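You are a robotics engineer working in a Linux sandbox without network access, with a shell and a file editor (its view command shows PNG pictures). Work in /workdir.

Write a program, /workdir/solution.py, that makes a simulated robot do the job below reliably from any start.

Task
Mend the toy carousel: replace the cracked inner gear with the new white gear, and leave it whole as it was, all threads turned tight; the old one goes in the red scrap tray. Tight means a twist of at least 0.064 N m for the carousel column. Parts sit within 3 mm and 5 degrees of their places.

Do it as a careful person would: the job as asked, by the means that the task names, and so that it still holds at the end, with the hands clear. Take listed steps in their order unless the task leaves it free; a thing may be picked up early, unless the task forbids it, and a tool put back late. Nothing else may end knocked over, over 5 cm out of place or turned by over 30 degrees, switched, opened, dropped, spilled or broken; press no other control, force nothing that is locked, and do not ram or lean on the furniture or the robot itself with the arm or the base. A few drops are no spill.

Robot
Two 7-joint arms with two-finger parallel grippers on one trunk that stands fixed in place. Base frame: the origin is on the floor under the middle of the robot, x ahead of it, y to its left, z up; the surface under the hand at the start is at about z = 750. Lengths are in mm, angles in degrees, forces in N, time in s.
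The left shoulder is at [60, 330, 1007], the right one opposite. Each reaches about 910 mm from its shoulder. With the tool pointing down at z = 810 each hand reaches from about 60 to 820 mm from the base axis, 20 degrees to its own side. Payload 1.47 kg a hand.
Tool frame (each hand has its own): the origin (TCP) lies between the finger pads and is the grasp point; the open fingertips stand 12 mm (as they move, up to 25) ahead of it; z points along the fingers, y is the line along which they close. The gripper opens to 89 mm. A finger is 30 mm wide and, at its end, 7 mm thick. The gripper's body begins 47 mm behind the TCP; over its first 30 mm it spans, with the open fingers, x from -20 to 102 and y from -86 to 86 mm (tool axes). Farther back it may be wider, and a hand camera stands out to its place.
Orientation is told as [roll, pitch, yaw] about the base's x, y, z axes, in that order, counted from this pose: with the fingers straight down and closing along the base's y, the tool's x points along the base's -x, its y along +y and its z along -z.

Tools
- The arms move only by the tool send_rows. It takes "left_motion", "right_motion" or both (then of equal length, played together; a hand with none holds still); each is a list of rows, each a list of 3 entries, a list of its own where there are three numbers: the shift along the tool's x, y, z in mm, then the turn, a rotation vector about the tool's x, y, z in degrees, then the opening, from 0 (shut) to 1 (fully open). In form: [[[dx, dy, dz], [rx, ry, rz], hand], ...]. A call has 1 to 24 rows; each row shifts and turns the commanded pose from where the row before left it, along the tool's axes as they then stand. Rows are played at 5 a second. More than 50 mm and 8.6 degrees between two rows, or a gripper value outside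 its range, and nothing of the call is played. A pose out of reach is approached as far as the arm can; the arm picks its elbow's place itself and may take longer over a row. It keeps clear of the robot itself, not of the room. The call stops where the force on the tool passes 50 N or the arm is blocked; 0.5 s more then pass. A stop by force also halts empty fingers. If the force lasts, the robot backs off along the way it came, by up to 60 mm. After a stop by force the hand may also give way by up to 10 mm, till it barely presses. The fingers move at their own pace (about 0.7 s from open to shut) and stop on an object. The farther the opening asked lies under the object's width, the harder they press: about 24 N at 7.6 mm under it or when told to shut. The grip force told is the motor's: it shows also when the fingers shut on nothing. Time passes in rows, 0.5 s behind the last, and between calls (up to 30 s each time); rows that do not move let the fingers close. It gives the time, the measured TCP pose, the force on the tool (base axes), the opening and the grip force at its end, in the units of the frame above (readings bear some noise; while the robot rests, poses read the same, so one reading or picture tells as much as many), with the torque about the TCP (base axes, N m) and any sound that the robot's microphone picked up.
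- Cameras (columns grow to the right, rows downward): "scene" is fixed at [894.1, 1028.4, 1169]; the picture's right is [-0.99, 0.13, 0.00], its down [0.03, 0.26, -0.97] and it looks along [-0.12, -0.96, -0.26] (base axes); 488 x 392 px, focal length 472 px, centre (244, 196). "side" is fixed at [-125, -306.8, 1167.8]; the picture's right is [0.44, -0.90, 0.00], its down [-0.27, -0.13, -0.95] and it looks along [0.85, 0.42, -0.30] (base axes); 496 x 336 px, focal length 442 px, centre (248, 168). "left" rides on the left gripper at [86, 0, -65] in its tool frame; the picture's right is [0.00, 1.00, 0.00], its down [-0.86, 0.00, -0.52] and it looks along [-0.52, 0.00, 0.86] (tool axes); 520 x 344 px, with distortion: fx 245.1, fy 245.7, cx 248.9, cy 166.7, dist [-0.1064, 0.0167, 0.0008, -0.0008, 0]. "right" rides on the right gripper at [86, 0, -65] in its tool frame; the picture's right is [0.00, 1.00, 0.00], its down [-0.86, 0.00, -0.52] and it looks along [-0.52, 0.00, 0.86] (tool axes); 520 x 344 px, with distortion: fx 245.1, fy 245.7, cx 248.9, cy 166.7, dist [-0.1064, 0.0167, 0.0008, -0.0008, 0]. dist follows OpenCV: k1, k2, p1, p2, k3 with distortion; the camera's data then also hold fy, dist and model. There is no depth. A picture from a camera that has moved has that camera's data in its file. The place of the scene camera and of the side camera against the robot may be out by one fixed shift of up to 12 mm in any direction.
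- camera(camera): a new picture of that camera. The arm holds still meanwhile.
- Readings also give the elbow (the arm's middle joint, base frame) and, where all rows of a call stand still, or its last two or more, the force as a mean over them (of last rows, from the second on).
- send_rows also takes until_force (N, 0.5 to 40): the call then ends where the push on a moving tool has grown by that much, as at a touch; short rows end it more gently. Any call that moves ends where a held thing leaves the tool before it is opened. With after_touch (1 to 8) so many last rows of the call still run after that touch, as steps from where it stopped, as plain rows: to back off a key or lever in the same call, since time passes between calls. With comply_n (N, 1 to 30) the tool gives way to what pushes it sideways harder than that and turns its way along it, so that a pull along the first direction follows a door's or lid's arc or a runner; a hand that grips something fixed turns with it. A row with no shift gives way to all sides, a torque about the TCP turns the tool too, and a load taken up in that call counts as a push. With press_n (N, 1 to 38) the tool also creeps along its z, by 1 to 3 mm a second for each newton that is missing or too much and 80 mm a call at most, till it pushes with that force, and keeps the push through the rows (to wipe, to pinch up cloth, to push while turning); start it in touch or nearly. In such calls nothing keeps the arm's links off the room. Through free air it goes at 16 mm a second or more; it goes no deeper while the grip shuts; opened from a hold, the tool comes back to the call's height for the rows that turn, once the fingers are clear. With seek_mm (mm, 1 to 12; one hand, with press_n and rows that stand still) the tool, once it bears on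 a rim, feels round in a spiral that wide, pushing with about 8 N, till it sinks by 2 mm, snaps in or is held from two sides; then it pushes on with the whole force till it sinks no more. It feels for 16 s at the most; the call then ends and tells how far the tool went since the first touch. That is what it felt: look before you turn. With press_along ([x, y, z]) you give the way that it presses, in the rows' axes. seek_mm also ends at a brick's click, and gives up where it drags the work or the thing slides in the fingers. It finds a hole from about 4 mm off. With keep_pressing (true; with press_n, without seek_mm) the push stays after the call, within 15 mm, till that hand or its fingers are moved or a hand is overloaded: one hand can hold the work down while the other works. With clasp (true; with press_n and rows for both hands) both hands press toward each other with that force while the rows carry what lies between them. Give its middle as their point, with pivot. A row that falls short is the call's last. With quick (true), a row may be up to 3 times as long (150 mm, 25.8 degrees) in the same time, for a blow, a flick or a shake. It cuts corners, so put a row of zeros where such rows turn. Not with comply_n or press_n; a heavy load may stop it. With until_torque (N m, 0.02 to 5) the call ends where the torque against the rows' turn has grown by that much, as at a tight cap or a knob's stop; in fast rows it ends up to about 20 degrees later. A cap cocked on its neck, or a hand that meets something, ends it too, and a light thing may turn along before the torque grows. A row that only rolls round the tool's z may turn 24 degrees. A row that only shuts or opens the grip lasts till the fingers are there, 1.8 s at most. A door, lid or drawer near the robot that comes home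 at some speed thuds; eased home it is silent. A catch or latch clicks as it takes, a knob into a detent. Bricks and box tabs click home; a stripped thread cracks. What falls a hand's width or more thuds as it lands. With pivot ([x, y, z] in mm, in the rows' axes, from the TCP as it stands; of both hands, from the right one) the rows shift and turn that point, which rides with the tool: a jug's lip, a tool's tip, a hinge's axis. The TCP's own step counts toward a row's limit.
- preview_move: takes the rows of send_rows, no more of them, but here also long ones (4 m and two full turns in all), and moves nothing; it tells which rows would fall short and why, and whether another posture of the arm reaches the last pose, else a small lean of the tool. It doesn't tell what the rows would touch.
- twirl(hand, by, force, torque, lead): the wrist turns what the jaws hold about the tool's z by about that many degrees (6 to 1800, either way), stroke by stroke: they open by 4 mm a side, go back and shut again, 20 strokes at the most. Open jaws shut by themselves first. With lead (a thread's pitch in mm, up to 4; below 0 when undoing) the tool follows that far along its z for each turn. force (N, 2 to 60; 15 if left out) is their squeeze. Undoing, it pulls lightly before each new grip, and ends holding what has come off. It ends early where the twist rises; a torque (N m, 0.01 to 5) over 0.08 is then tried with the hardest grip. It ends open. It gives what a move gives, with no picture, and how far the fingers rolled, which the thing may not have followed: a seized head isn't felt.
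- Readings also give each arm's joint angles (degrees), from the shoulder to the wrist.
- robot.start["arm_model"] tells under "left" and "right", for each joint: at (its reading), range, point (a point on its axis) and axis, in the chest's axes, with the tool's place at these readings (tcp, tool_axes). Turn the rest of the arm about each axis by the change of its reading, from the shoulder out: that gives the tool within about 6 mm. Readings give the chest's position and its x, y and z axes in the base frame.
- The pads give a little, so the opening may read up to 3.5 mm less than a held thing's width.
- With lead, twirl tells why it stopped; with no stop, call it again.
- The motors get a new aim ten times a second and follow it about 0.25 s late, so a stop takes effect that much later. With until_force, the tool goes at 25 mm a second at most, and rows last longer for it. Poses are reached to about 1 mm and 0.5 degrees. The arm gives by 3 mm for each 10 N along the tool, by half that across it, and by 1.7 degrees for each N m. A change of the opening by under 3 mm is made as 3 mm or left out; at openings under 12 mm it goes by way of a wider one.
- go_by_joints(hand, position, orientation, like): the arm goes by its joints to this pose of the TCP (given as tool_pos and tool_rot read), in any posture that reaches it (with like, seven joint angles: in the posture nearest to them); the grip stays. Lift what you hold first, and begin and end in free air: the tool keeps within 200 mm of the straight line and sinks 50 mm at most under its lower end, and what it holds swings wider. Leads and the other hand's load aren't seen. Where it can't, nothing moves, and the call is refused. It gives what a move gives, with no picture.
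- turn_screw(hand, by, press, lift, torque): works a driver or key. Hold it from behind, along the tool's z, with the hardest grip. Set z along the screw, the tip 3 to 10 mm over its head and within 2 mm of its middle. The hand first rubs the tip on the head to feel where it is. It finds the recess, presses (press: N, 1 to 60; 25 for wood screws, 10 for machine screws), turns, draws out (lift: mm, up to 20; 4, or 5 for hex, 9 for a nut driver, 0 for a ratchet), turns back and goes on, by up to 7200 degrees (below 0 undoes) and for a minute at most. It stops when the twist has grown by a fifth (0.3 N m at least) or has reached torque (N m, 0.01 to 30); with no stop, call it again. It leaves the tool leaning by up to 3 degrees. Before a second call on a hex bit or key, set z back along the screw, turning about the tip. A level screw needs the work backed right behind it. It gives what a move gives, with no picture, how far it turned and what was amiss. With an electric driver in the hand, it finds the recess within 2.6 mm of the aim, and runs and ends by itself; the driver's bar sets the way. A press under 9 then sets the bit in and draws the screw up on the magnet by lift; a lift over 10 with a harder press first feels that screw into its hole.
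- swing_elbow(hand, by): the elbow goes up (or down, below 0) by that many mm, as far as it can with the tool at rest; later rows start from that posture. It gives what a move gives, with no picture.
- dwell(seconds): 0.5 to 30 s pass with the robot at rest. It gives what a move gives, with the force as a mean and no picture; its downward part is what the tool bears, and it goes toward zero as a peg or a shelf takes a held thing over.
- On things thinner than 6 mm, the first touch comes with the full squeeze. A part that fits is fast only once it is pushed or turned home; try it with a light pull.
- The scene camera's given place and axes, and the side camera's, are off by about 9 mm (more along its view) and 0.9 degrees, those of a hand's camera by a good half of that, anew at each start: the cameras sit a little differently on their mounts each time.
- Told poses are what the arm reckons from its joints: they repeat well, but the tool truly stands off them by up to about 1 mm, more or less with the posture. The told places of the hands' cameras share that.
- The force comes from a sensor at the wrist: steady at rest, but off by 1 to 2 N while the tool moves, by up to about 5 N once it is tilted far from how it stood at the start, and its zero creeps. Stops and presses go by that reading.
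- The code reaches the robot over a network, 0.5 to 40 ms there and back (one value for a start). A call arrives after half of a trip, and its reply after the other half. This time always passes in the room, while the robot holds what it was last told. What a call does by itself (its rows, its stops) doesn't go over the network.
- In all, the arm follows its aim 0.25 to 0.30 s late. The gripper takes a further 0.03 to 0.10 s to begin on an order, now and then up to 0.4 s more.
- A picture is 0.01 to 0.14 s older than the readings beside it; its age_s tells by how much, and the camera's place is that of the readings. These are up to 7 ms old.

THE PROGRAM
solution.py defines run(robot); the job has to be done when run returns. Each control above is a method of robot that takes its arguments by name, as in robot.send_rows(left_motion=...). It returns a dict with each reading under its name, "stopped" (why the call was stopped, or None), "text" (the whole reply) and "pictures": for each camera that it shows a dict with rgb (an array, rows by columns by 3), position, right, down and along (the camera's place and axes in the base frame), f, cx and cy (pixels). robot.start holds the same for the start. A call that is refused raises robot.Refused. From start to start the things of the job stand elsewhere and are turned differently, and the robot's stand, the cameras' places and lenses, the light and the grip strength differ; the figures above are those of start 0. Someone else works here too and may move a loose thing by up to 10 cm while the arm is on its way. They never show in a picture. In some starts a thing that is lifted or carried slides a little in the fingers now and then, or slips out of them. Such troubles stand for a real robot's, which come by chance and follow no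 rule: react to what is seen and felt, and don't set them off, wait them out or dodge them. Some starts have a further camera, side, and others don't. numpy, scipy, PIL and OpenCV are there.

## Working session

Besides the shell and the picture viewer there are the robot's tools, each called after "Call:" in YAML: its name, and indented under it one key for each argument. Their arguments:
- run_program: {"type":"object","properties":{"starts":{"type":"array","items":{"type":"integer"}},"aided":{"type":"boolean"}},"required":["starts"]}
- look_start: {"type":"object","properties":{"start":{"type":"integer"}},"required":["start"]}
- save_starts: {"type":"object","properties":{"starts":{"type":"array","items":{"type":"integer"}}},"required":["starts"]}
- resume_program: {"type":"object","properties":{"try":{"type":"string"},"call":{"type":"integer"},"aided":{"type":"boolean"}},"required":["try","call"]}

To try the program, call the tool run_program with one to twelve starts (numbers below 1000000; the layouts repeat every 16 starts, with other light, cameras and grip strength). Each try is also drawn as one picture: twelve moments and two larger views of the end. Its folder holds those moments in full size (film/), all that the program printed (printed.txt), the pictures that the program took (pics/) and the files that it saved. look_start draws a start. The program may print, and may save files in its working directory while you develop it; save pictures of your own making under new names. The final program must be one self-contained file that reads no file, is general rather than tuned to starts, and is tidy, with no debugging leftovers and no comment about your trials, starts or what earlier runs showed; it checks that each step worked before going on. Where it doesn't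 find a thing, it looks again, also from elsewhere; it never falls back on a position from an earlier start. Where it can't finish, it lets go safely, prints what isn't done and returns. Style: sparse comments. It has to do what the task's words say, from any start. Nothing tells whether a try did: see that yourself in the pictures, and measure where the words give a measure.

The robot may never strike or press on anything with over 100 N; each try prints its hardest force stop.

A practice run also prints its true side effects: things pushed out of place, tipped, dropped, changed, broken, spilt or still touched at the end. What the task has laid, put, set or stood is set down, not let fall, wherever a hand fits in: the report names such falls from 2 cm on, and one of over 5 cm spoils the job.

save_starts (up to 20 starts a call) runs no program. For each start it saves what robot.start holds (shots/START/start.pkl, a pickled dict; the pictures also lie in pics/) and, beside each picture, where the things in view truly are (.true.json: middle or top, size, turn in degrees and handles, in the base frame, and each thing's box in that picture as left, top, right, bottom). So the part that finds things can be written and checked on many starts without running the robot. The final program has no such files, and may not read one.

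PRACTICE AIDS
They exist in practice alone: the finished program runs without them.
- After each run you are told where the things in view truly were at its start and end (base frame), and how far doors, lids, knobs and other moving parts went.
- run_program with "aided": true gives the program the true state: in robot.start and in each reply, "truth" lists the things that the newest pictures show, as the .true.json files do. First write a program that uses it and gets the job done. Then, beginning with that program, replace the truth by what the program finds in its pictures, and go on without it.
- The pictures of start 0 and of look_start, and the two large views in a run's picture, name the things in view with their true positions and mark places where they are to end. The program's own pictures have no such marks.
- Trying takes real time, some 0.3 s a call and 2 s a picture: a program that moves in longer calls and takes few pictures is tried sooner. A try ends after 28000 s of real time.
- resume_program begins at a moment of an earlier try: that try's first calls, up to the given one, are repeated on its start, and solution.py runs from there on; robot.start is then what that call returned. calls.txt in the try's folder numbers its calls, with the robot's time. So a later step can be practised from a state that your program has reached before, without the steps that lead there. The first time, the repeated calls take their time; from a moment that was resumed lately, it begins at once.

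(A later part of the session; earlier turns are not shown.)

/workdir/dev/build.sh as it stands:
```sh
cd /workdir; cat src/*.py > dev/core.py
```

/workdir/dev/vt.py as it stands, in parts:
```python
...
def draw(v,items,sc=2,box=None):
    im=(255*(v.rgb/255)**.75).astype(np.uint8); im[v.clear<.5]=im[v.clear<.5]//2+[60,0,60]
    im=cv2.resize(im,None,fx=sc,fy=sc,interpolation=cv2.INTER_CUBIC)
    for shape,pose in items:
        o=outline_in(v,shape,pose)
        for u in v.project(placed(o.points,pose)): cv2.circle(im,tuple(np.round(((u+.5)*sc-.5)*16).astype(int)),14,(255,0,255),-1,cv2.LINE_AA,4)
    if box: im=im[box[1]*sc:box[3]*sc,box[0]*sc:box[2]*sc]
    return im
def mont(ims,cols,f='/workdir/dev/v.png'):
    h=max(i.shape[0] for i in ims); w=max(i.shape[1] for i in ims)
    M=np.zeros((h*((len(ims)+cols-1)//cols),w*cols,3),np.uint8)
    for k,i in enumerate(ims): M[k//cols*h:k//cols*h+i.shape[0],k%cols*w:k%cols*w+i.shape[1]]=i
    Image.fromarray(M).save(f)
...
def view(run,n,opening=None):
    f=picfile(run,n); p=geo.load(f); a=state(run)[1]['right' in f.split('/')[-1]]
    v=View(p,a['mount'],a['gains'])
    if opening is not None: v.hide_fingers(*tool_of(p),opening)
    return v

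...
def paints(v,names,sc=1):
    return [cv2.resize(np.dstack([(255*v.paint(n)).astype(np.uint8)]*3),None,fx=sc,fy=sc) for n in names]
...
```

```bash
cd /workdir; ls runs | tail -12; python dev/sumr.py runs/019_*; grep -n "scrap cracked" runs/019_start21/log.txt | head; awk '/=== scrap/{f=1} f' runs/019_start21/log.txt | cut -c1-220 | head -90
```

```text
017_start1
017_start2
017_start4
018_start1
019_start17
019_start20
019_start21
019_start22
019_start24
019_start26
019_start28
019_start30
019_start17 |rem:cano@32 |rem:colu@57 rg10 B[9,13,1] |rem:plat@170 |rem:cove@197 |rem:driv@221 |scr:crac@247 d1.5/0.45 |fit:whit@283 d-1.5/0.59 seek803 |fit:driv@312 seek826 |fit:cove@341 |fit:plat@369 seek854 |fit:colu@399 rg7 snug(.09 .10 .10 .10 .10 .29 n21) B[2,3,-3] |fit:cano@512 

019_start20 |rem:cano@92 |rem:colu@117 rg10 |rem:plat@217 |rem:cove@249 |rem:driv@276 |scr:crac@302 |fit:whit@334 d1.5/0.56 seek804 |fit:driv@393 seek828 |fit:cove@421 |fit:plat@452 |fit:colu@479 rg7 snug(.10 .10 .09 .09 .10 .38 n20) |fit:cano@581 

019_start21 |rem:cano@33 |rem:colu@59 rg10 B[-4,3,1] |rem:plat@164 |rem:cove@195 |rem:driv@222 d-5.0/0.49 |scr:crac@246 d11.8/0.18 d-5.0/0.19 d11.8/0.16 d-5.0/0.05 d4.8/0.18 "the cracked gear could not be set in the tray" d-2.0/0.07 d-3.2/0.46 d-2.5/0.56 d-4.2/0.43 "the cracked gear could not be set in the tray" d-2.0/0.45 d-2.8/0.40 "the cracked gear could not be set in the tray" d-1.2/0.79 d-2.0/0.61 "the cracked gear could not be set in the tray" d1.5/0.69 "the cracked gear could not be set in the tray" 

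019_start22 |rem:cano@64 |rem:colu@86 rg10 |rem:plat@195 |rem:cove@222 "the cover slipped out of the fingers" |rem:driv@267 |scr:crac@291 d11.5/0.22 |fit:whit@327 |fit:driv@383 seek826 |fit:cove@417 |fit:plat@444 seek878 seek855 |fit:colu@475 rg7 snug(.10 .12 .11 .12 .12 .13 n15) |fit:cano@562 

019_start24 |rem:cano@33 |rem:colu@55 rg10 B[-3,-2,-3] |rem:plat@162 |rem:cove@198 |rem:driv@225 |scr:crac@248 "the cracked gear is no longer between the fingers" |fit:whit@289 d1.5/0.85 seek803 |fit:driv@344 seek825 |fit:cove@374 |fit:plat@405 seek877 seek855 |fit:colu@440 rg2 snug(.01 .01 .00 .00 n4) rg1 snug(.01 .01 .00 n3) rg1 snug(.00 .00 -.01 .00 n4) rg1 snug(.01 .02 .00 .01 .00 .00 n6) rg2 snug(.10 .09 .11 .09 .11 .14 n18) B[-1,-5,-4] |fit:cano@559 

019_start26 |rem:cano@64 |rem:colu@88 rg10 |rem:plat@204 |rem:cove@229 |rem:driv@256 |scr:crac@282 "Not finished: the cracked gear is out of reach" 

019_start28 |rem:cano@32 |rem:colu@55 rg10 |rem:plat@168 |rem:cove@198 |rem:driv@230 |scr:crac@255 d11.8/0.10 |fit:whit@289 roll |fit:driv@323 seek828 |fit:cove@354 d7.2/0.47 |fit:plat@382 d-1.5/0.45 seek854 |fit:colu@413 rg3 snug(.03 .03 .03 .03 .02 .01 n145) rg2 snug(.03 .02 .01 .01 .01 .02 n53) rg2 snug(.10 .11 .10 .12 .12 .13 n9) B[10,-4,-5] |fit:cano@705 

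019_start30 |rem:cano@33 |rem:colu@58 rg10 |rem:plat@153 |rem:cove@178 |rem:driv@202 d1.2/0.53 |scr:crac@228 |fit:whit@260 d2.8/0.56 d-1.5/0.32 |fit:driv@308 |fit:cove@339 |fit:plat@368 seek878 seek856 |fit:colu@408 press press press press press "the column did not go onto its seat" press press press press press "the column did not go onto its seat" press press press press press "the column did not go onto its seat" press press press press press "the column did not go onto its seat" d1.2/0.66 press press press press press "the column did not go onto its seat" 

367:=== scrap cracked gear at call 246
368:> scrap cracked gear
465:> scrap cracked gear
537:> scrap cracked gear
611:> scrap cracked gear
685:> scrap cracked gear
=== scrap cracked gear at call 246
> scrap cracked gear
> grasp cracked gear
> hover cracked gear
#247 t279 l1  p[590.4 -25.7 892.2] r[0.1 -0.3 146.3] F[-0.3 0.3 -0.3] T[-0.050 -0.040 0.020] w34.0 f0.1  
#248 t281 l7  p[676.4 139.9 892.8] r[-0.2 -0.2 -161.9] F[-0.6 0.2 -0.4] T[-0.050 -0.080 0.000] w34.0 f0.2  
#249 t282 l2  p[675.6 140.4 854.2] r[-0.3 -0.2 -162.0] F[-0.4 0.3 0.3] T[-0.050 -0.060 0.020] w34.0 f0.0  
#250 t283 l1  p[675.6 140.5 854.3] r[-0.3 -0.2 -162.0] F[-0.4 0.2 -0.4] T[-0.030 -0.060 0.010] w34.0 f0.0  
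#251 pic left
     spot green r24 [641.8 129.3 749.7 18.1 0.0 0.0] score 0.53 0.0s
   see base True [641.8 129.3 749.9 228.4] moved 0.3 ERR [-1.2 0.3] true [643.0, 129.0, 804.0] yaw -131.0 tilt 0
     spot tan r2 [618.1 102.4 770.5 18.1 0.0 0.0] score 0.33 0.0s
   see cracked gear True [618.1 102.4 770.5 18.1] moved 68.9 ERR [-0.9 0.4] true [619.0, 102.0, 782.0] yaw -131.0 tilt 0
#252 t285 l1  p[675.8 140.4 890.8] r[0.1 0.1 -162.0] F[-0.4 0.4 -0.3] T[-0.070 -0.040 0.020] w34.0 f0.0  
#253 t287 l5  p[618.1 102.4 892.0] r[0.1 0.0 -131.7] F[-0.3 0.1 -0.2] T[-0.010 -0.040 0.020] w34.0 f0.0  
#254 t288 l2  p[618.2 102.1 854.4] r[0.1 0.0 -131.7] F[-0.6 0.0 -0.1] T[0.000 -0.080 0.010] w34.0 f0.0  
#255 t289 l1  p[618.0 102.3 854.2] r[0.1 0.0 -131.7] F[-0.4 -0.1 -0.1] T[0.000 -0.060 0.010] w34.0 f0.2  
#256 pic left
     spot green r24 [642.0 129.4 749.3 228.4 0.0 0.0] score 0.66 0.0s
   see base True [642.0 129.3 749.2 228.0] moved 0.1 ERR [-1.0 0.3] true [643.0, 129.0, 804.0] yaw -131.0 tilt 0
     spot tan r2 [617.1 100.6 770.1 18.1 0.0 0.0] score 0.35 0.0s
   see cracked gear True [617.1 100.6 770.1 18.1] moved 2.1 ERR [-1.9 -1.4] true [619.0, 102.0, 782.0] yaw -131.0 tilt 0
#257 t290 l1  p[617.4 100.7 854.2] r[0.1 0.0 -132.2] F[-0.2 0.0 0.0] T[-0.010 -0.030 0.000] w34.0 f0.1  
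#258 t293 l11 until_force=4 p[617.3 100.7 803.1] r[0.1 0.0 -132.2] F[-0.3 0.1 -0.4] T[-0.030 -0.040 0.020] w34.0 f0.0  
#259 t293 l1  p[617.5 100.7 803.6] r[0.1 0.0 -132.2] F[-0.3 0.1 -0.3] T[-0.030 -0.040 0.020] w34.0 f0.1  
#260 pic left
     spot green r8 [642.2 129.9 749.1 228.0 0.0 0.0] score 0.65 0.0s
   see base True [642.2 129.9 749.1 228.0] moved 0.6 ERR [-0.8 0.9] true [643.0, 129.0, 804.0] yaw -131.0 tilt 0
     spot tan r2 [616.7 101.9 770.0 18.1 0.0 0.0] score 0.14 0.0s
   see cracked gear True [618.4 103.4 770.1 18.1] moved 3.1 ERR [-0.6 1.4] true [619.0, 102.0, 782.0] yaw -131.0 tilt 0
#261 t294 l1  p[617.7 103.5 803.6] r[-0.3 0.3 -131.7] F[-0.5 0.1 -0.2] T[-0.020 -0.080 0.010] w34.0 f0.2  
#262 t295 l1  p[618.9 103.3 803.5] r[0.1 0.0 -132.2] F[-0.4 -0.4 -0.3] T[0.040 -0.080 0.020] w34.0 f0.2  
#263 t296 l1  p[617.6 103.7 803.2] r[0.1 0.0 -131.7] F[-0.3 0.1 -0.3] T[-0.030 -0.040 0.010] w34.0 f0.1  
#264 t297 l1  p[618.2 102.7 803.7] r[0.1 0.0 -131.7] F[0.3 -0.7 -0.6] T[-0.040 -0.080 0.010] w14.5 f26.0  
#265 t298 l1  p[618.2 102.7 803.7] r[0.1 0.0 -131.7] F[0.4 -1.0 -0.6] T[-0.050 -0.070 0.020] w14.5 f26.3  
#266 pic left
   INHAND cracked gear true-model(tool) [-1.3 0.3 -0.6] tilt 0 model lean 0.0
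#267 t299 l3  p[617.9 103.6 837.5] r[0.1 0.0 -131.7] F[-0.6 -0.4 -0.4] T[0.060 -0.100 0.010] w14.5 f25.6  
#268 t300 l1  p[617.9 103.2 837.6] r[0.1 0.0 -131.7] F[-0.3 0.0 -0.5] T[-0.010 -0.040 0.010] w14.5 f26.2  
#269 pic left
   INHAND cracked gear true-model(tool) [-0.7 0.2 -0.7] tilt 0 model lean 0.0
   drop -0.2 match 0.65
     spot green r8 [640.8 130.4 749.3 228.0 0.0 0.0] score 0.70 0.0s
   see base True [640.8 130.5 749.4 227.4] moved 1.5 ERR [-1.2 0.5] true [642.0, 130.0, 804.0] yaw -132.0 tilt 0
#270 t301 l2  p[617.7 103.6 892.9] r[-0.1 -0.3 -132.2] F[-0.1 0.2 -1.0] T[-0.020 0.000 0.010] w14.5 f26.1  
#271 t304 l12  p[691.6 -114.3 893.1] r[0.1 15.1 144.8] F[-0.2 0.3 -0.5] T[-0.030 -0.060 0.000] w14.5 f25.4  
#272 t305 l1  p[693.3 -116.2 879.3] r[0.2 15.1 144.9] F[-0.5 -0.2 0.1] T[0.050 -0.060 0.020] w14.5 f25.7  
#273 t306 l1  p[693.6 -116.2 878.1] r[0.2 15.1 144.9] F[-0.2 0.3 -0.2] T[-0.030 -0.030 0.000] w14.5 f26.3  
#274 pic left
  other rear wheels
   INHAND cracked gear true-model(tool) [-0.8 -0.3 -0.6] tilt 15 model lean 15.1
   drop 11.8 match 0.18
#275 t307 l1  p[706.7 -131.3 877.5] r[0.0 20.0 144.4] F[-0.5 0.3 -0.4] T[-0.040 -0.090 0.010] w14.5 f25.8  
#276 t308 l1  p[706.6 -131.3 877.8] r[-0.1 20.0 144.4] F[-0.5 0.4 -0.1] T[-0.040 -0.080 0.010] w14.5 f25.7  
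#277 pic left
   INHAND cracked gear true-model(tool) [-0.5 -0.7 -0.2] tilt 20 model lean 20.1
   drop 11.8 match 0.03
#278 t310 l8  p[626.5 -73.9 1149.6] r[-0.1 19.9 144.4] F[0.0 0.3 0.2] T[0.000 0.000 0.000] w14.5 f25.7  
#279 t311 l2  p[581.2 -41.9 1150.9] r[0.0 31.0 144.4] F[-0.5 0.4 0.7] T[0.020 -0.050 0.000] w14.5 f25.7  
#280 t312 l1  p[581.4 -42.4 1150.4] r[0.0 30.9 144.4] F[-0.6 0.4 0.1] T[0.010 -0.090 0.000] w14.5 f25.9  
#281 pic left
   INHAND cracked gear true-model(tool) [-1.3 -0.5 -0.3] tilt 31 model lean 31.2
   drop -5.0 match 0.19
#282 t315 l11  p[693.7 -116.0 877.6] r[-0.1 15.3 144.9] F[-1.0 0.4 -0.2] T[-0.040 -0.130 0.020] w14.5 f26.0  
#283 t316 l1  p[693.9 -115.5 877.6] r[-0.1 15.2 144.9] F[-0.4 0.3 -0.1] T[-0.030 -0.060 0.010] w14.5 f25.8  
#284 pic left
   INHAND cracked gear true-model(tool) [-1.4 -0.3 -0.2] tilt 15 model lean 15.2
   drop 11.8 match 0.16
#285 t316 l1  p[706.3 -132.4 878.4] r[0.0 20.0 144.5] F[-0.1 0.4 0.1] T[-0.040 -0.040 0.000] w14.5 f26.1  
#286 t317 l1  p[706.3 -132.0 878.0] r[0.0 19.9 144.5] F[-0.4 0.2 -0.2] T[0.000 -0.070 0.020] w14.5 f25.9  
#287 pic left
   INHAND cracked gear true-model(tool) [-0.9 -0.1 -0.1] tilt 20 model lean 20.0
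   drop -5.0 match 0.05
#288 t320 l8  p[626.6 -74.6 1150.1] r[0.0 19.9 144.4] F[-0.4 0.5 0.3] T[-0.020 -0.030 0.000] w14.5 f26.0  
#289 t321 l2  p[581.3 -42.4 1148.1] r[0.0 30.6 144.5] F[-0.4 1.0 -0.9] T[-0.110 -0.100 -0.020] w14.5 f26.2  
#290 t321 l1  p[581.2 -42.6 1150.2] r[0.0 30.7 144.5] F[-0.5 0.4 -0.1] T[-0.020 -0.080 0.010] w14.5 f26.1  
#291 pic left
   INHAND cracked gear true-model(tool) [-1.0 -0.7 -0.4] tilt 31 model lean 31.0
   drop 4.8 match 0.18
PRINT the cracked gear could not be set in the tray; trying again
> back_off
#292 t322 l1  p[580.9 -43.0 1176.3] r[0.0 30.9 144.5] F[-0.5 0.5 0.1] T[-0.030 -0.050 0.000] w14.5 f25.8  
#293 t323 l1  p[581.3 -42.7 1200.7] r[0.0 30.9 144.5] F[-0.4 0.1 0.1] T[0.030 -0.060 0.020] w14.5 f25.7  
> set_down
#294 t327 l13  p[590.5 -137.0 851.8] r[0.0 0.3 138.8] F[-0.6 0.1 -0.5] T[-0.030 -0.090 0.010] w14.5 f25.9  
#295 t329 l2  p[589.5 -137.0 805.1] r[0.0 0.3 138.8] F[-0.3 -0.3 -0.3] T[0.040 -0.040 0.020] w14.5 f26.3  
#296 t330 l1  p[589.4 -136.9 804.9] r[0.0 0.3 138.8] F[-0.5 0.1 -0.5] T[-0.030 -0.070 0.000] w14.5 f26.1  
#297 pic left
   INHAND cracked gear true-model(tool) [-0.2 -0.3 -0.4] tilt 0 model lean 0.3
   drop -2.0 match 0.07
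```

```bash
cd /workdir; cat dev/vt.py; ls runs/019_start21 runs/019_start21/pics | head -40
```

```text
import sys; sys.path.insert(0,'/workdir/dev')
from core import *
import geo, glob, time
from PIL import Image
np.set_printoptions(precision=2,suppress=True,linewidth=170)
CAMR=np.array([[0,1,0],[-.857,0,-.515],[-.515,0,.857]]).T
def tool_of(p):
    A=np.array([p[k] for k in('right','down','along')]).T@np.linalg.inv(CAMR)
    return p['position']-A@[86,0,-65],A
def draw(v,items,sc=2,box=None):
    im=(255*(v.rgb/255)**.75).astype(np.uint8); im[v.clear<.5]=im[v.clear<.5]//2+[60,0,60]
    im=cv2.resize(im,None,fx=sc,fy=sc,interpolation=cv2.INTER_CUBIC)
    for shape,pose in items:
        o=outline_in(v,shape,pose)
        for u in v.project(placed(o.points,pose)): cv2.circle(im,tuple(np.round(((u+.5)*sc-.5)*16).astype(int)),14,(255,0,255),-1,cv2.LINE_AA,4)
    if box: im=im[box[1]*sc:box[3]*sc,box[0]*sc:box[2]*sc]
    return im
def mont(ims,cols,f='/workdir/dev/v.png'):
    h=max(i.shape[0] for i in ims); w=max(i.shape[1] for i in ims)
    M=np.zeros((h*((len(ims)+cols-1)//cols),w*cols,3),np.uint8)
    for k,i in enumerate(ims): M[k//cols*h:k//cols*h+i.shape[0],k%cols*w:k%cols*w+i.shape[1]]=i
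    Image.fromarray(M).save(f)
import pickle,zlib
def state(run,n=None):
    f=sorted(glob.glob(f'/workdir/runs/{run}/state_*.bin'),key=lambda f:int(f.split('_')[-1][:-4]))
    f=f[-1] if n is None else f'/workdir/runs/{run}/state_{n}.bin'
    return pickle.loads(zlib.decompress(open(f,'rb').read()))[2]
def view(run,n,opening=None):
    f=picfile(run,n); p=geo.load(f); a=state(run)[1]['right' in f.split('/')[-1]]
    v=View(p,a['mount'],a['gains'])
    if opening is not None: v.hide_fingers(*tool_of(p),opening)
    return v

import re
def picfile(run,n):
    ns=[int(m) for m in re.findall(r'^#(\d+) pic',open(f'/workdir/runs/{run}/log.txt').read(),re.M)]
    fs=sorted((f for f in glob.glob(f'/workdir/runs/{run}/pics/*.png') if '/000_' not in f),key=lambda f:int(f.split('/')[-1].split('_')[0]))
    return fs[len(fs)-len(ns)+ns.index(n)]
def paints(v,names,sc=1):
    return [cv2.resize(np.dstack([(255*v.paint(n)).astype(np.uint8)]*3),None,fx=sc,fy=sc) for n in names]
ALL={p.name:p for p in (BASE,OLD_GEAR,NEW_GEAR,WHEEL,COVER,PLATFORM,COLUMN,CANOPY,TRAY,DISH)}
def truths(run):
    W={}; w=88.7
    for l in open(f'/workdir/runs/{run}/log.txt'):
        m=re.match(r'#(\d+) .* w([\d.]+) f',l)
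        if m: w=float(m[2])
        m=re.match(r'#(\d+) pic',l)
        if m: W[int(m[1])]=w
    return [(t[0],t[1],W[t[0]],t[3]) for t in map(eval,open(f'/workdir/runs/{run}/truth.txt'))]
def tpose(t): return upright(t['centre'],t['foot_top_z'][0],t['yaw'])
runs/019_start21:
calls.txt
film
film.png
log.txt
pics
printed.txt
solution.py
state_164.bin
state_195.bin
state_222.bin
state_246.bin
state_33.bin
state_59.bin
truth.txt

runs/019_start21/pics:
000_left.json
000_left.png
000_right.json
000_right.png
000_scene.json
000_scene.png
000_side.json
000_side.png
012_left.json
012_left.png
015_left.json
015_left.png
019_left.json
019_left.png
022_left.json
022_left.png
026_left.json
026_left.png
032_left.json
032_left.png
035_left.json
035_left.png
040_left.json
```

```bash
cd /workdir/dev; sh build.sh; python -c "
from vt import *
ims=[]
for n in (274,277,281,284):
    v=view('019_start21',n,14.5); ims.append(draw(v,[],1)); ims.append(paints(v,['red'])[0])
mont(ims,4)
"; awk '/=== scrap/{f=1} f' ../runs/019_start21/log.txt | cut -c1-220 | sed -n 90,175p
```

```text
   drop -2.0 match 0.07
#298 t332 l10 until_force=3 p[589.3 -137.4 783.7] r[0.0 0.3 138.8] F[-0.2 0.2 0.1] T[-0.050 -0.060 0.010] w14.5 f25.6 STOP TOUCH as was asked; the commanded pose now lies on the  
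#299 t333 l1  p[589.3 -137.3 783.6] r[0.0 0.3 138.8] F[-0.3 0.2 -0.3] T[-0.040 -0.050 0.010] w32.5 f0.0  
#300 t334 l1  p[589.7 -138.0 809.0] r[0.1 -0.3 138.8] F[-0.3 0.1 -0.3] T[-0.020 -0.050 0.010] w32.5 f0.1  
#301 t335 l1  p[589.0 -137.5 833.4] r[0.1 -0.4 138.8] F[-0.8 0.1 -0.1] T[-0.020 -0.120 0.020] w32.5 f0.0  
#302 t336 l1  p[589.1 -137.3 833.3] r[0.1 -0.4 138.8] F[-0.5 0.2 -0.7] T[-0.030 -0.090 0.020] w32.5 f0.2  
#303 pic left
     spot tan r24 [586.2 -135.9 750.0 -71.4 0.0 0.0] score 0.43 0.0s
   see cracked gear True [586.2 -135.9 750.0 -71.4] moved 4.2 ERR [-2.8 1.1] true [589.0, -137.0, 762.0] yaw 140.0 tilt 0
> scrap cracked gear
> grasp cracked gear
> hover cracked gear
#304 t337 l1  p[586.3 -135.5 833.2] r[-0.3 -0.1 138.3] F[-0.9 0.6 -0.2] T[-0.090 -0.120 0.010] w32.5 f0.0  
#305 t338 l1  p[586.0 -135.8 833.5] r[-0.3 -0.1 138.3] F[-0.4 0.2 -0.5] T[-0.050 -0.070 0.010] w32.5 f0.1  
#306 pic left
     spot tan r24 [587.0 -136.4 749.8 -71.4 0.0 0.0] score 0.55 0.0s
   see cracked gear True [587.0 -136.4 749.8 -71.4] moved 1.0 ERR [-2.0 0.6] true [589.0, -137.0, 762.0] yaw 140.0 tilt 0
#307 t339 l1  p[587.2 -136.8 833.0] r[-0.3 -0.1 138.3] F[-0.4 0.2 -0.4] T[-0.050 -0.060 0.020] w32.5 f0.0  
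#308 t342 l10 until_force=4 p[587.2 -136.4 783.0] r[0.4 0.0 138.3] F[-0.4 0.2 -0.3] T[-0.020 -0.050 0.030] w32.5 f0.1  
#309 t342 l1  p[587.2 -136.5 783.5] r[0.4 0.0 138.3] F[-0.4 0.3 -0.5] T[-0.040 -0.070 0.020] w32.5 f0.0  
#310 pic left
     spot tan r8 [586.9 -135.7 750.0 -71.4 0.0 0.0] score 0.48 0.0s
   see cracked gear True [586.9 -135.7 750.0 -71.4] moved 0.7 ERR [-2.1 1.3] true [589.0, -137.0, 762.0] yaw 140.0 tilt 0
#311 t343 l1  p[587.0 -135.6 783.8] r[-0.3 -0.1 138.8] F[-0.7 -0.2 -0.2] T[0.020 -0.090 0.030] w32.5 f0.1  
#312 t344 l1  p[586.9 -135.6 783.8] r[-0.3 -0.1 138.8] F[-0.7 -0.2 -0.4] T[0.030 -0.080 0.020] w14.5 f25.7  
#313 t345 l1  p[587.0 -135.6 783.8] r[-0.3 -0.1 138.8] F[-0.6 -0.1 -0.4] T[0.010 -0.070 0.020] w14.5 f25.6  
#314 pic left
   INHAND cracked gear true-model(tool) [2.3 -0.1 -0.7] tilt 0 model lean 0.0
#315 t346 l3  p[586.0 -136.0 808.8] r[-0.3 -0.1 138.8] F[-0.5 0.1 -0.8] T[0.000 -0.070 0.010] w14.5 f26.0  
#316 t347 l2  p[586.9 -136.0 877.6] r[-0.3 -0.1 138.3] F[-0.5 0.1 -0.4] T[-0.010 -0.080 0.010] w14.5 f26.3  
#317 t349 l4  p[693.1 -115.9 876.9] r[0.1 15.2 144.7] F[-0.5 0.1 -0.3] T[-0.010 -0.090 0.010] w13.9 f25.9  
#318 t349 l1  p[692.6 -116.1 877.0] r[0.1 15.1 144.7] F[-0.6 0.2 -0.3] T[-0.020 -0.100 0.020] w13.9 f25.8  
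#319 pic left
   INHAND cracked gear true-model(tool) [3.5 -0.2 -0.9] tilt 15 model lean 15.2
   drop -1.0 match 0.55
#320 t350 l1  p[706.0 -130.4 878.1] r[-0.2 20.0 144.6] F[-0.8 0.2 0.0] T[-0.020 -0.120 0.020] w13.9 f25.7  
#321 t351 l1  p[706.0 -130.4 877.7] r[-0.1 20.0 144.7] F[-0.7 0.4 -0.2] T[-0.050 -0.110 0.000] w13.9 f25.8  
#322 pic left
   INHAND cracked gear true-model(tool) [2.4 0.0 0.3] tilt 20 model lean 20.2
   drop -2.0 match 0.57
#323 t354 l8  p[628.1 -74.1 1148.1] r[-0.2 19.9 144.6] F[-0.6 0.3 -0.4] T[-0.030 -0.090 0.010] w13.9 f25.9  
#324 t355 l2  p[582.0 -41.1 1150.5] r[0.1 31.1 144.5] F[-0.9 0.5 0.7] T[0.000 -0.090 0.010] w13.9 f25.9  
#325 t357 l1  p[582.3 -41.3 1150.5] r[0.1 31.1 144.4] F[-0.8 0.4 -0.1] T[-0.030 -0.120 0.000] w13.9 f25.9  
#326 pic left
   INHAND cracked gear true-model(tool) [2.0 0.1 1.3] tilt 31 model lean 31.6
   drop -3.2 match 0.46
#327 t360 l11  p[692.8 -116.6 877.8] r[0.3 15.0 144.8] F[-0.7 0.1 -0.7] T[-0.030 -0.130 0.030] w13.9 f26.1  
#328 t360 l1  p[693.0 -116.3 878.0] r[0.3 15.0 144.8] F[-0.8 0.4 -0.5] T[-0.060 -0.130 0.020] w13.9 f25.7  
#329 pic left
   INHAND cracked gear true-model(tool) [1.8 -0.2 2.0] tilt 15 model lean 15.2
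   drop -1.0 match 0.56
#330 t361 l1  p[706.8 -132.2 878.3] r[0.1 20.0 144.5] F[0.2 0.1 -0.3] T[0.000 0.020 -0.010] w13.9 f26.4  
#331 t362 l1  p[706.7 -132.2 877.8] r[0.1 20.0 144.5] F[-0.3 0.4 -0.2] T[-0.050 -0.050 -0.010] w13.9 f26.0  
#332 pic left
   INHAND cracked gear true-model(tool) [2.3 -0.1 0.4] tilt 20 model lean 20.2
   drop -2.5 match 0.56
#333 t365 l8  p[627.0 -75.4 1148.7] r[0.1 19.9 144.5] F[-0.9 0.1 -0.3] T[-0.010 -0.140 0.020] w13.9 f26.0  
#334 t366 l2  p[580.8 -42.5 1150.2] r[0.0 31.1 144.6] F[-0.7 0.4 0.2] T[-0.020 -0.090 0.000] w13.9 f25.3  
#335 t368 l1  p[580.7 -41.7 1150.7] r[0.0 31.0 144.6] F[-0.7 0.5 -0.1] T[-0.020 -0.100 0.000] w13.9 f26.3  
#336 pic left
   INHAND cracked gear true-model(tool) [1.6 -0.5 1.9] tilt 31 model lean 31.5
   drop -4.2 match 0.43
PRINT the cracked gear could not be set in the tray; trying again
> back_off
#337 t369 l1  p[580.2 -42.0 1175.4] r[0.0 31.0 144.6] F[-0.5 0.5 -0.3] T[-0.050 -0.080 -0.010] w13.9 f25.9  
#338 t370 l1  p[580.1 -42.3 1200.6] r[0.0 31.0 144.6] F[-0.5 0.5 -0.1] T[-0.030 -0.070 -0.010] w13.9 f25.7  
> set_down
#339 t373 l13  p[588.2 -136.1 850.1] r[-0.1 0.3 138.5] F[-0.5 0.2 -0.4] T[-0.050 -0.080 0.020] w13.9 f25.7  
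#340 t374 l2  p[588.0 -136.1 802.6] r[-0.1 0.1 138.5] F[-0.7 -0.1 -0.1] T[-0.010 -0.090 0.000] w13.9 f26.0  
#341 t375 l1  p[587.7 -136.0 802.5] r[-0.1 0.1 138.5] F[-0.8 0.2 -0.6] T[-0.040 -0.120 0.000] w13.9 f26.2  
#342 pic left
   INHAND cracked gear true-model(tool) [0.8 0.1 2.7] tilt 0 model lean 0.3
   drop -0.2 match 0.63
#343 t378 l9 until_force=3 p[588.6 -136.2 783.2] r[-0.1 0.1 138.5] F[-0.4 -0.2 0.5] T[0.000 -0.130 0.020] w13.9 f26.1 STOP TOUCH as was asked; the commanded pose now lies on the  
#344 t379 l1  p[588.5 -136.2 783.2] r[-0.1 0.1 138.5] F[-0.6 -0.1 -0.5] T[0.010 -0.100 0.010] w32.0 f0.0  
#345 t380 l1  p[588.4 -136.3 809.0] r[0.2 0.0 138.5] F[-0.9 0.4 -0.3] T[-0.050 -0.130 0.010] w32.0 f0.1  
#346 t380 l1  p[588.6 -135.7 834.4] r[0.3 -0.1 138.5] F[-0.6 0.2 -0.2] T[-0.030 -0.080 0.010] w32.0 f0.0  
#347 t381 l1  p[588.4 -135.9 833.6] r[0.3 -0.1 138.5] F[-0.5 0.2 -0.4] T[-0.030 -0.070 0.010] w32.0 f0.0  
#348 pic left
     spot tan r24 [588.3 -136.6 749.8 -71.7 0.0 0.0] score 0.54 0.0s
   see cracked gear True [588.3 -136.6 749.8 -71.7] moved 2.3 ERR [-2.7 1.4] true [591.0, -138.0, 762.0] yaw 149.0 tilt 0
> scrap cracked gear
> grasp cracked gear
> hover cracked gear
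#349 t383 l1  p[587.8 -137.1 832.5] r[0.3 -0.1 138.5] F[-0.6 -0.1 -0.5] T[0.010 -0.080 0.010] w35.2 f0.1  
#350 t384 l1  p[587.7 -137.1 832.5] r[0.3 -0.1 138.5] F[-0.6 -0.2 -0.5] T[0.010 -0.070 0.010] w35.2 f0.1  
```

View /workdir/dev/v.png

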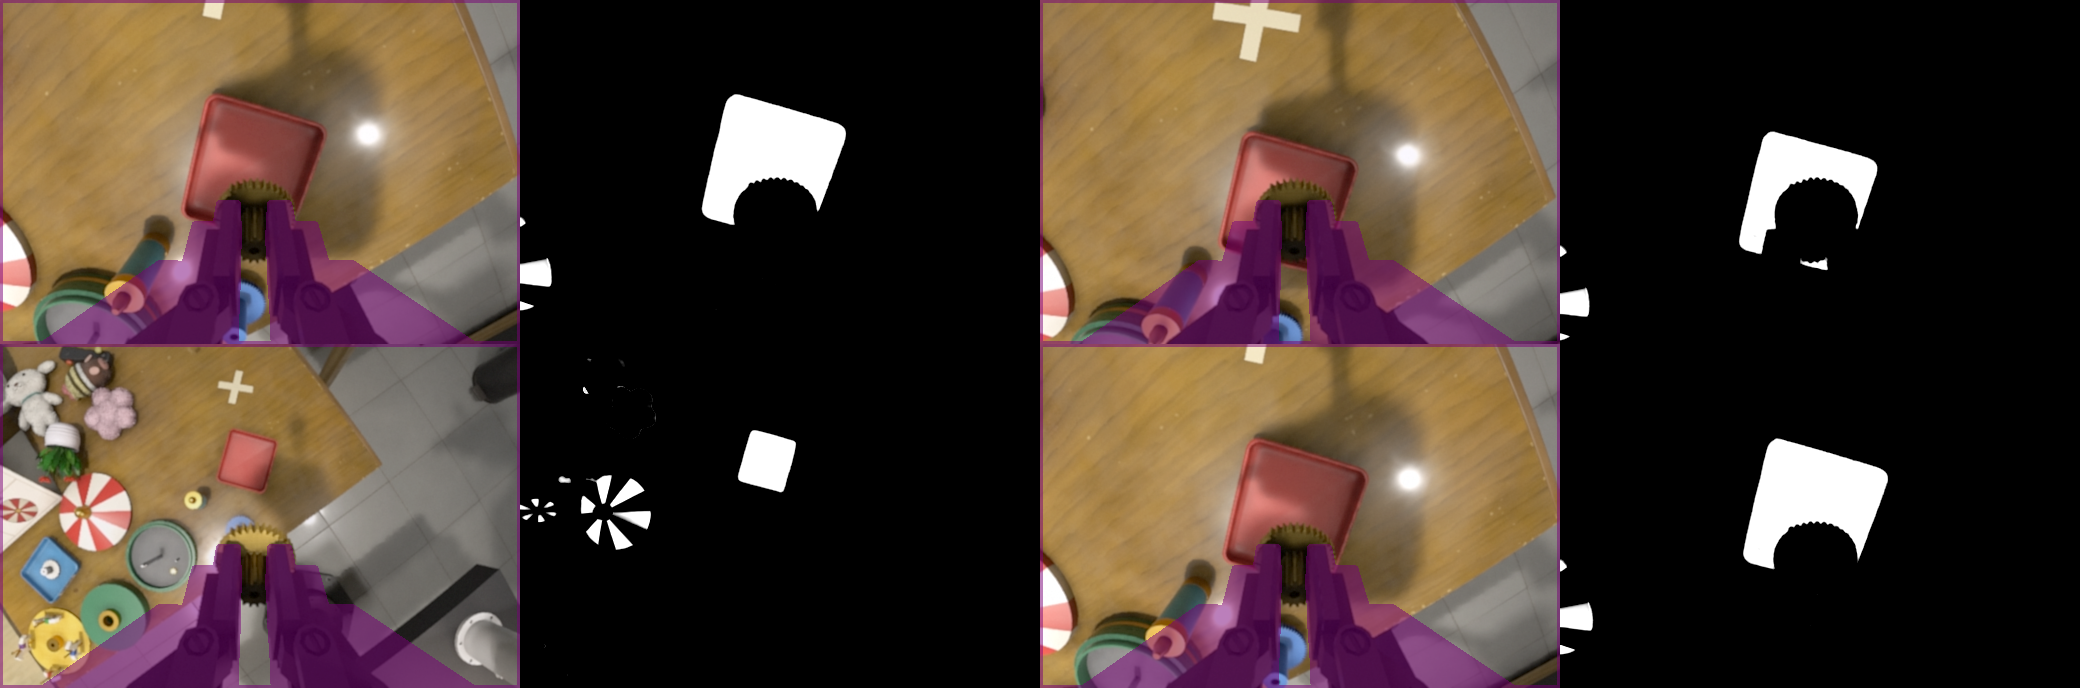

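```bash
cd /workdir; awk '/=== fit platform/{f=1} f' runs/019_start30/log.txt | cut -c1-200 | sed -n 28,125p
```

```text
#386 t447 l1  p[396.5 -108.4 782.2] r[-0.4 0.0 128.7] F[-0.4 0.5 2.1] T[0.130 -0.150 -0.010] w32.0 f27.7  
#387 t448 l1  p[396.4 -108.3 782.2] r[-0.4 -0.1 128.7] F[-0.1 0.3 1.1] T[-0.010 -0.150 -0.020] w32.0 f27.4  
#388 pic left
   INHAND platform true-model(tool) [-0.0 -0.4 -0.3] tilt 0 model lean 0.1
#389 t449 l3  p[395.5 -108.4 806.7] r[-0.1 -0.1 128.7] F[-0.8 0.3 -1.2] T[-0.050 -0.110 0.000] w32.0 f26.9  
> line_up platform
#390 t450 l3  p[396.0 -108.3 903.3] r[-0.1 -0.2 128.7] F[-0.5 0.2 -1.6] T[-0.040 -0.080 0.010] w32.0 f27.6  
#391 t453 l12  p[591.8 177.0 904.8] r[-0.1 0.0 145.3] F[-0.8 0.1 -1.0] T[-0.030 -0.110 0.010] w32.0 f28.0  
#392 t454 l1  p[591.6 176.7 904.9] r[-0.1 0.1 145.3] F[-0.9 0.1 -1.0] T[-0.020 -0.130 0.000] w32.0 f27.7  
#393 pic left
   INHAND platform true-model(tool) [0.0 -0.3 0.4] tilt 0 model lean 0.3
   drop -0.2 match 0.75
   still_there True
#394 t455 l2  p[624.5 154.2 897.9] r[-0.1 0.0 145.3] F[-0.6 0.2 -1.2] T[-0.040 -0.090 0.000] w32.0 f27.4  
#395 t456 l1  p[624.5 155.2 898.8] r[-0.1 0.0 145.8] F[-0.4 0.3 -1.1] T[-0.060 -0.070 -0.010] w32.0 f27.5  
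#396 t457 l1  p[624.5 155.2 898.7] r[-0.1 0.0 145.8] F[-0.5 0.4 -1.1] T[-0.070 -0.080 -0.010] w32.0 f27.9  
#397 t458 l1  p[623.5 155.2 898.2] r[-0.1 0.0 145.3] F[-0.5 0.5 -1.3] T[-0.090 -0.070 0.000] w32.0 f27.6  
> slide_on platform
#398 t460 l17 until_force=3 p[624.4 155.1 878.6] r[-0.1 0.0 145.2] F[-0.4 0.8 0.2] T[-0.020 -0.080 0.010] w32.0 f28.0 STOP TOUCH as was asked; the commanded pose now lies on the  
#399 t461 l10 until_force=3 p[624.4 155.3 878.6] r[0.3 0.3 145.3] F[-0.2 0.5 0.4] T[0.000 -0.120 0.000] w32.0 f27.9 STOP TOUCH as was asked; the commanded pose now lies on the  
#400 t478 l2 press_n=6 seek_mm=2 p[624.8 154.7 878.6] r[-0.2 0.5 144.7] F[1.7 2.1 4.7] T[0.010 -0.120 0.000] w32.0 f27.9  
#401 t479 l10 until_force=3 p[624.5 154.8 878.6] r[-0.1 0.6 145.0] F[1.9 2.1 1.2] T[-0.040 -0.110 -0.010] w32.0 f27.7 STOP TOUCH as was asked; the commanded pose now lies on the  
#402 t496 l2 press_n=6 seek_mm=2 p[625.7 156.8 856.6] r[2.0 0.1 146.8] F[-0.1 0.1 0.8] T[-0.020 -0.070 0.000] w32.0 f27.8 STOP it sank and bears again, or is held from two sides; the commanded pose is
#403 t497 l3 until_force=3 p[625.4 156.3 856.2] r[0.2 0.2 146.8] F[-0.4 0.1 0.3] T[-0.050 -0.100 0.000] w32.0 f28.3 STOP TOUCH as was asked; the commanded pose now lies on the  
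#404 t498 l1  p[625.4 156.4 856.2] r[0.2 0.2 146.8] F[-0.6 0.2 0.2] T[-0.040 -0.090 0.000] w50.4 f0.1  
#405 t498 l1  p[625.2 156.9 880.0] r[-0.2 -0.3 146.8] F[-0.5 0.5 0.0] T[-0.070 -0.080 0.010] w50.4 f0.0  
#406 t499 l1  p[626.0 156.8 905.4] r[-0.2 -0.2 146.8] F[-0.7 0.1 0.2] T[-0.020 -0.100 0.000] w50.4 f0.0  
#407 t500 l1  p[625.6 156.8 905.6] r[-0.2 -0.2 146.8] F[-0.7 0.1 0.1] T[-0.020 -0.090 0.000] w50.4 f0.0  
#408 pic left
     spot yellow r8 [624.4 154.7 823.9 11.1 0.0 0.0] score 0.71 0.0s
   see platform True [624.4 154.7 823.9 9.3] moved 1.8 ERR [-0.6 -1.3] true [625.0, 156.0, 855.0] yaw -168.0 tilt 0
=== fit column at call 408
> fetch column
> grasp column
> hover column
#409 t501 l1  p[625.3 156.6 920.2] r[0.3 0.0 146.8] F[-0.5 0.5 0.0] T[-0.070 -0.070 0.000] w50.4 f0.1  
#410 t503 l5  p[458.9 28.7 921.0] r[-0.3 0.3 143.2] F[-0.4 0.3 0.1] T[-0.060 -0.030 0.000] w50.4 f0.1  
#411 t504 l3  p[459.6 27.6 867.3] r[-0.1 0.0 143.0] F[-0.4 0.2 0.2] T[-0.040 -0.060 0.000] w50.4 f0.0  
#412 t505 l1  p[459.8 28.0 867.2] r[-0.1 0.1 143.0] F[-0.4 0.3 0.1] T[-0.050 -0.050 0.000] w50.4 f0.0  
#413 pic left
     spot gold r24 [459.3 28.2 749.5 141.8 0.0 0.0] score 0.50 0.0s
   see column True [459.3 28.2 749.5 141.8] moved 0.1 ERR [-0.7 -1.8] true [460.0, 30.0, 792.0] yaw -7.0 tilt 0
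#414 t506 l1  p[459.9 28.0 867.2] r[-0.1 0.1 143.0] F[-0.4 0.2 0.0] T[-0.030 -0.060 0.000] w50.4 f0.0  
#415 t508 l10 until_force=4 p[459.7 27.7 817.1] r[-0.1 0.0 143.0] F[-0.7 0.3 0.3] T[-0.050 -0.100 0.000] w50.4 f0.2  
#416 t509 l1  p[459.7 27.7 817.4] r[-0.1 0.1 143.0] F[-0.5 0.2 0.4] T[-0.040 -0.080 0.000] w50.4 f0.0  
#417 pic left
     spot gold r8 [459.0 28.3 749.7 141.8 0.0 0.0] score 0.59 0.0s
   see column True [459.0 28.3 749.7 141.8] moved 0.3 ERR [-1.0 -1.7] true [460.0, 30.0, 792.0] yaw -7.0 tilt 0
#418 t510 l1  p[458.8 28.9 817.4] r[-0.1 0.1 143.0] F[-0.4 0.2 0.1] T[-0.030 -0.060 0.000] w50.4 f0.0  
#419 t511 l1  p[458.7 28.1 817.3] r[0.2 -0.3 142.6] F[-0.5 0.3 0.3] T[-0.050 -0.080 0.010] w50.4 f0.0  
#420 t512 l1  p[458.8 28.1 817.3] r[0.2 -0.3 142.6] F[-0.5 0.3 0.1] T[-0.060 -0.080 0.010] w29.5 f27.5  
#421 t513 l1  p[458.8 28.1 817.3] r[0.2 -0.3 142.6] F[-0.4 0.3 0.1] T[-0.050 -0.070 0.000] w29.5 f28.1  
#422 pic left
   INHAND column true-model(tool) [0.2 -0.3 -0.3] tilt 0 model lean 0.0
#423 t514 l3  p[458.8 28.1 842.5] r[0.2 -0.3 142.5] F[-0.3 0.4 -0.5] T[-0.060 -0.030 0.000] w29.5 f27.3  
> line_up column
#424 t516 l4  p[458.7 28.8 968.4] r[0.2 -0.2 142.8] F[-0.7 0.4 -0.6] T[-0.060 -0.090 0.010] w29.5 f27.9  
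#425 t517 l7  p[625.0 155.1 968.5] r[0.1 -0.1 162.7] F[-0.2 0.3 -0.2] T[-0.060 -0.040 0.010] w29.5 f27.9  
#426 t518 l2  p[624.5 155.1 939.6] r[0.1 0.0 162.7] F[-0.2 0.2 -0.2] T[-0.040 -0.030 0.010] w29.5 f28.4  
#427 t519 l1  p[624.4 155.0 939.5] r[0.1 -0.1 162.7] F[-0.2 0.2 -0.3] T[-0.040 -0.020 0.010] w29.5 f27.9  
#428 pic left
   INHAND column true-model(tool) [0.5 -0.4 -0.1] tilt 0 model lean 0.2
   drop 0.0 match 0.79
     spot yellow r24 [624.3 154.4 823.7 9.3 0.0 0.0] score 0.69 0.0s
   see platform True [624.3 154.4 823.7 9.8] moved 0.3 ERR [-0.7 -1.6] true [625.0, 156.0, 855.0] yaw -168.0 tilt 0
#429 t520 l1  p[623.4 154.9 932.7] r[0.1 -0.1 162.7] F[-0.5 0.4 -0.5] T[-0.080 -0.070 0.000] w29.5 f27.6  
#430 t521 l1  p[624.4 153.8 933.6] r[0.1 -0.1 162.7] F[-0.7 0.3 -0.4] T[-0.060 -0.100 0.010] w29.5 f27.6  
#431 t522 l1  p[624.5 155.1 933.7] r[-0.1 0.4 162.7] F[-0.4 0.3 -0.4] T[-0.040 -0.060 0.010] w29.5 f27.6  
#432 t522 l1  p[623.2 153.7 933.2] r[0.1 -0.1 162.7] F[-0.6 0.3 -0.5] T[-0.060 -0.080 0.000] w29.5 f28.1  
> slide_on column
#433 t524 l8 until_force=3 p[624.1 153.6 925.9] r[0.1 0.0 162.7] F[-0.4 0.6 0.4] T[-0.090 -0.100 0.010] w29.5 f27.9 STOP TOUCH as was asked; the commanded pose now lies on the  
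#434 t525 l5 until_force=3 p[624.1 153.9 925.9] r[0.0 -0.1 162.9] F[-0.7 0.2 0.5] T[-0.070 -0.090 0.000] w29.5 f27.8 STOP TOUCH as was asked; the commanded pose now lies on the  
#435 t526 l1  p[624.0 154.0 925.9] r[0.1 0.0 162.9] F[-0.6 0.2 0.2] T[-0.070 -0.100 0.000] w29.5 f27.7  
#436 pic left
   INHAND column true-model(tool) [0.8 -0.5 0.3] tilt 0 model lean 0.3
   drop -0.2 match 0.85
#437 t527 l4 press_n=6 p[624.1 153.9 925.9] r[0.0 -0.1 162.9] F[-2.7 0.9 6.0] T[0.010 0.070 0.010] w29.5 f27.2  
#438 t528 l5 until_force=3 p[624.1 153.9 925.9] r[0.0 0.0 162.9] F[-0.8 0.5 0.3] T[-0.080 -0.080 0.000] w29.5 f28.0 STOP TOUCH as was asked; the commanded pose now lies on the  
#439 t529 l1  p[624.1 153.9 925.9] r[0.0 -0.1 162.9] F[-0.8 0.6 0.3] T[-0.070 -0.070 0.000] w29.5 f27.3  
#440 pic left
   INHAND column true-model(tool) [0.7 -0.5 0.3] tilt 0 model lean 0.3
   drop 0.0 match 0.84
#441 t530 l4 press_n=6 p[624.3 153.8 925.9] r[0.0 -0.1 162.9] F[-2.7 1.1 6.2] T[0.030 0.060 0.010] w29.5 f27.8  
#442 t532 l5 until_force=3 p[624.2 153.8 925.9] r[0.0 0.0 162.9] F[-0.3 0.3 0.3] T[-0.040 -0.060 -0.010] w29.5 f27.6 STOP TOUCH as was asked; the commanded pose now lies on the  
#443 t532 l1  p[624.2 153.8 925.9] r[0.0 0.0 162.9] F[-0.4 0.4 0.3] T[-0.040 -0.070 -0.010] w29.5 f28.5  
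#444 pic left
   INHAND column true-model(tool) [0.6 -0.6 0.3] tilt 0 model lean 0.4
   drop -0.2 match 0.84
#445 t534 l4 press_n=6 p[624.3 153.7 925.9] r[0.0 -0.1 162.9] F[-2.5 1.0 6.1] T[0.030 0.080 0.000] w29.5 f27.9  
#446 t535 l5 until_force=3 p[624.0 153.8 925.9] r[0.0 0.0 162.9] F[-0.3 0.1 0.5] T[-0.010 -0.050 0.000] w29.5 f27.4 STOP TOUCH as was asked; the commanded pose now lies on the  
#447 t536 l1  p[624.0 153.8 925.9] r[0.0 -0.1 162.9] F[-0.6 0.0 0.4] T[-0.010 -0.030 0.000] w29.5 f27.3  
#448 pic left
   INHAND column true-model(tool) [0.8 -0.6 0.3] tilt 0 model lean 0.3
   drop -0.2 match 0.85
#449 t537 l4 press_n=6 p[624.1 153.7 925.9] r[0.0 -0.1 162.9] F[-2.6 0.8 6.2] T[0.060 0.100 0.010] w29.5 f27.9  
#450 t538 l5 until_force=3 p[624.1 153.8 925.9] r[0.0 0.0 162.9] F[-0.5 0.1 0.3] T[-0.020 -0.030 0.010] w29.5 f27.4 STOP TOUCH as was asked; the commanded pose now lies on the  
#451 t539 l1  p[624.1 153.8 925.9] r[0.0 -0.1 162.9] F[-0.6 0.1 0.4] T[-0.010 -0.030 0.000] w29.5 f27.2  
#452 pic left
```

```bash
cd /workdir; awk '/=== scrap/{f=1} f' runs/019_start26/log.txt | cut -c1-200 | head -30
```

```text
=== scrap cracked gear at call 282
> scrap cracked gear
> grasp cracked gear
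> hover cracked gear
PRINT Not finished: the cracked gear is out of reach
```

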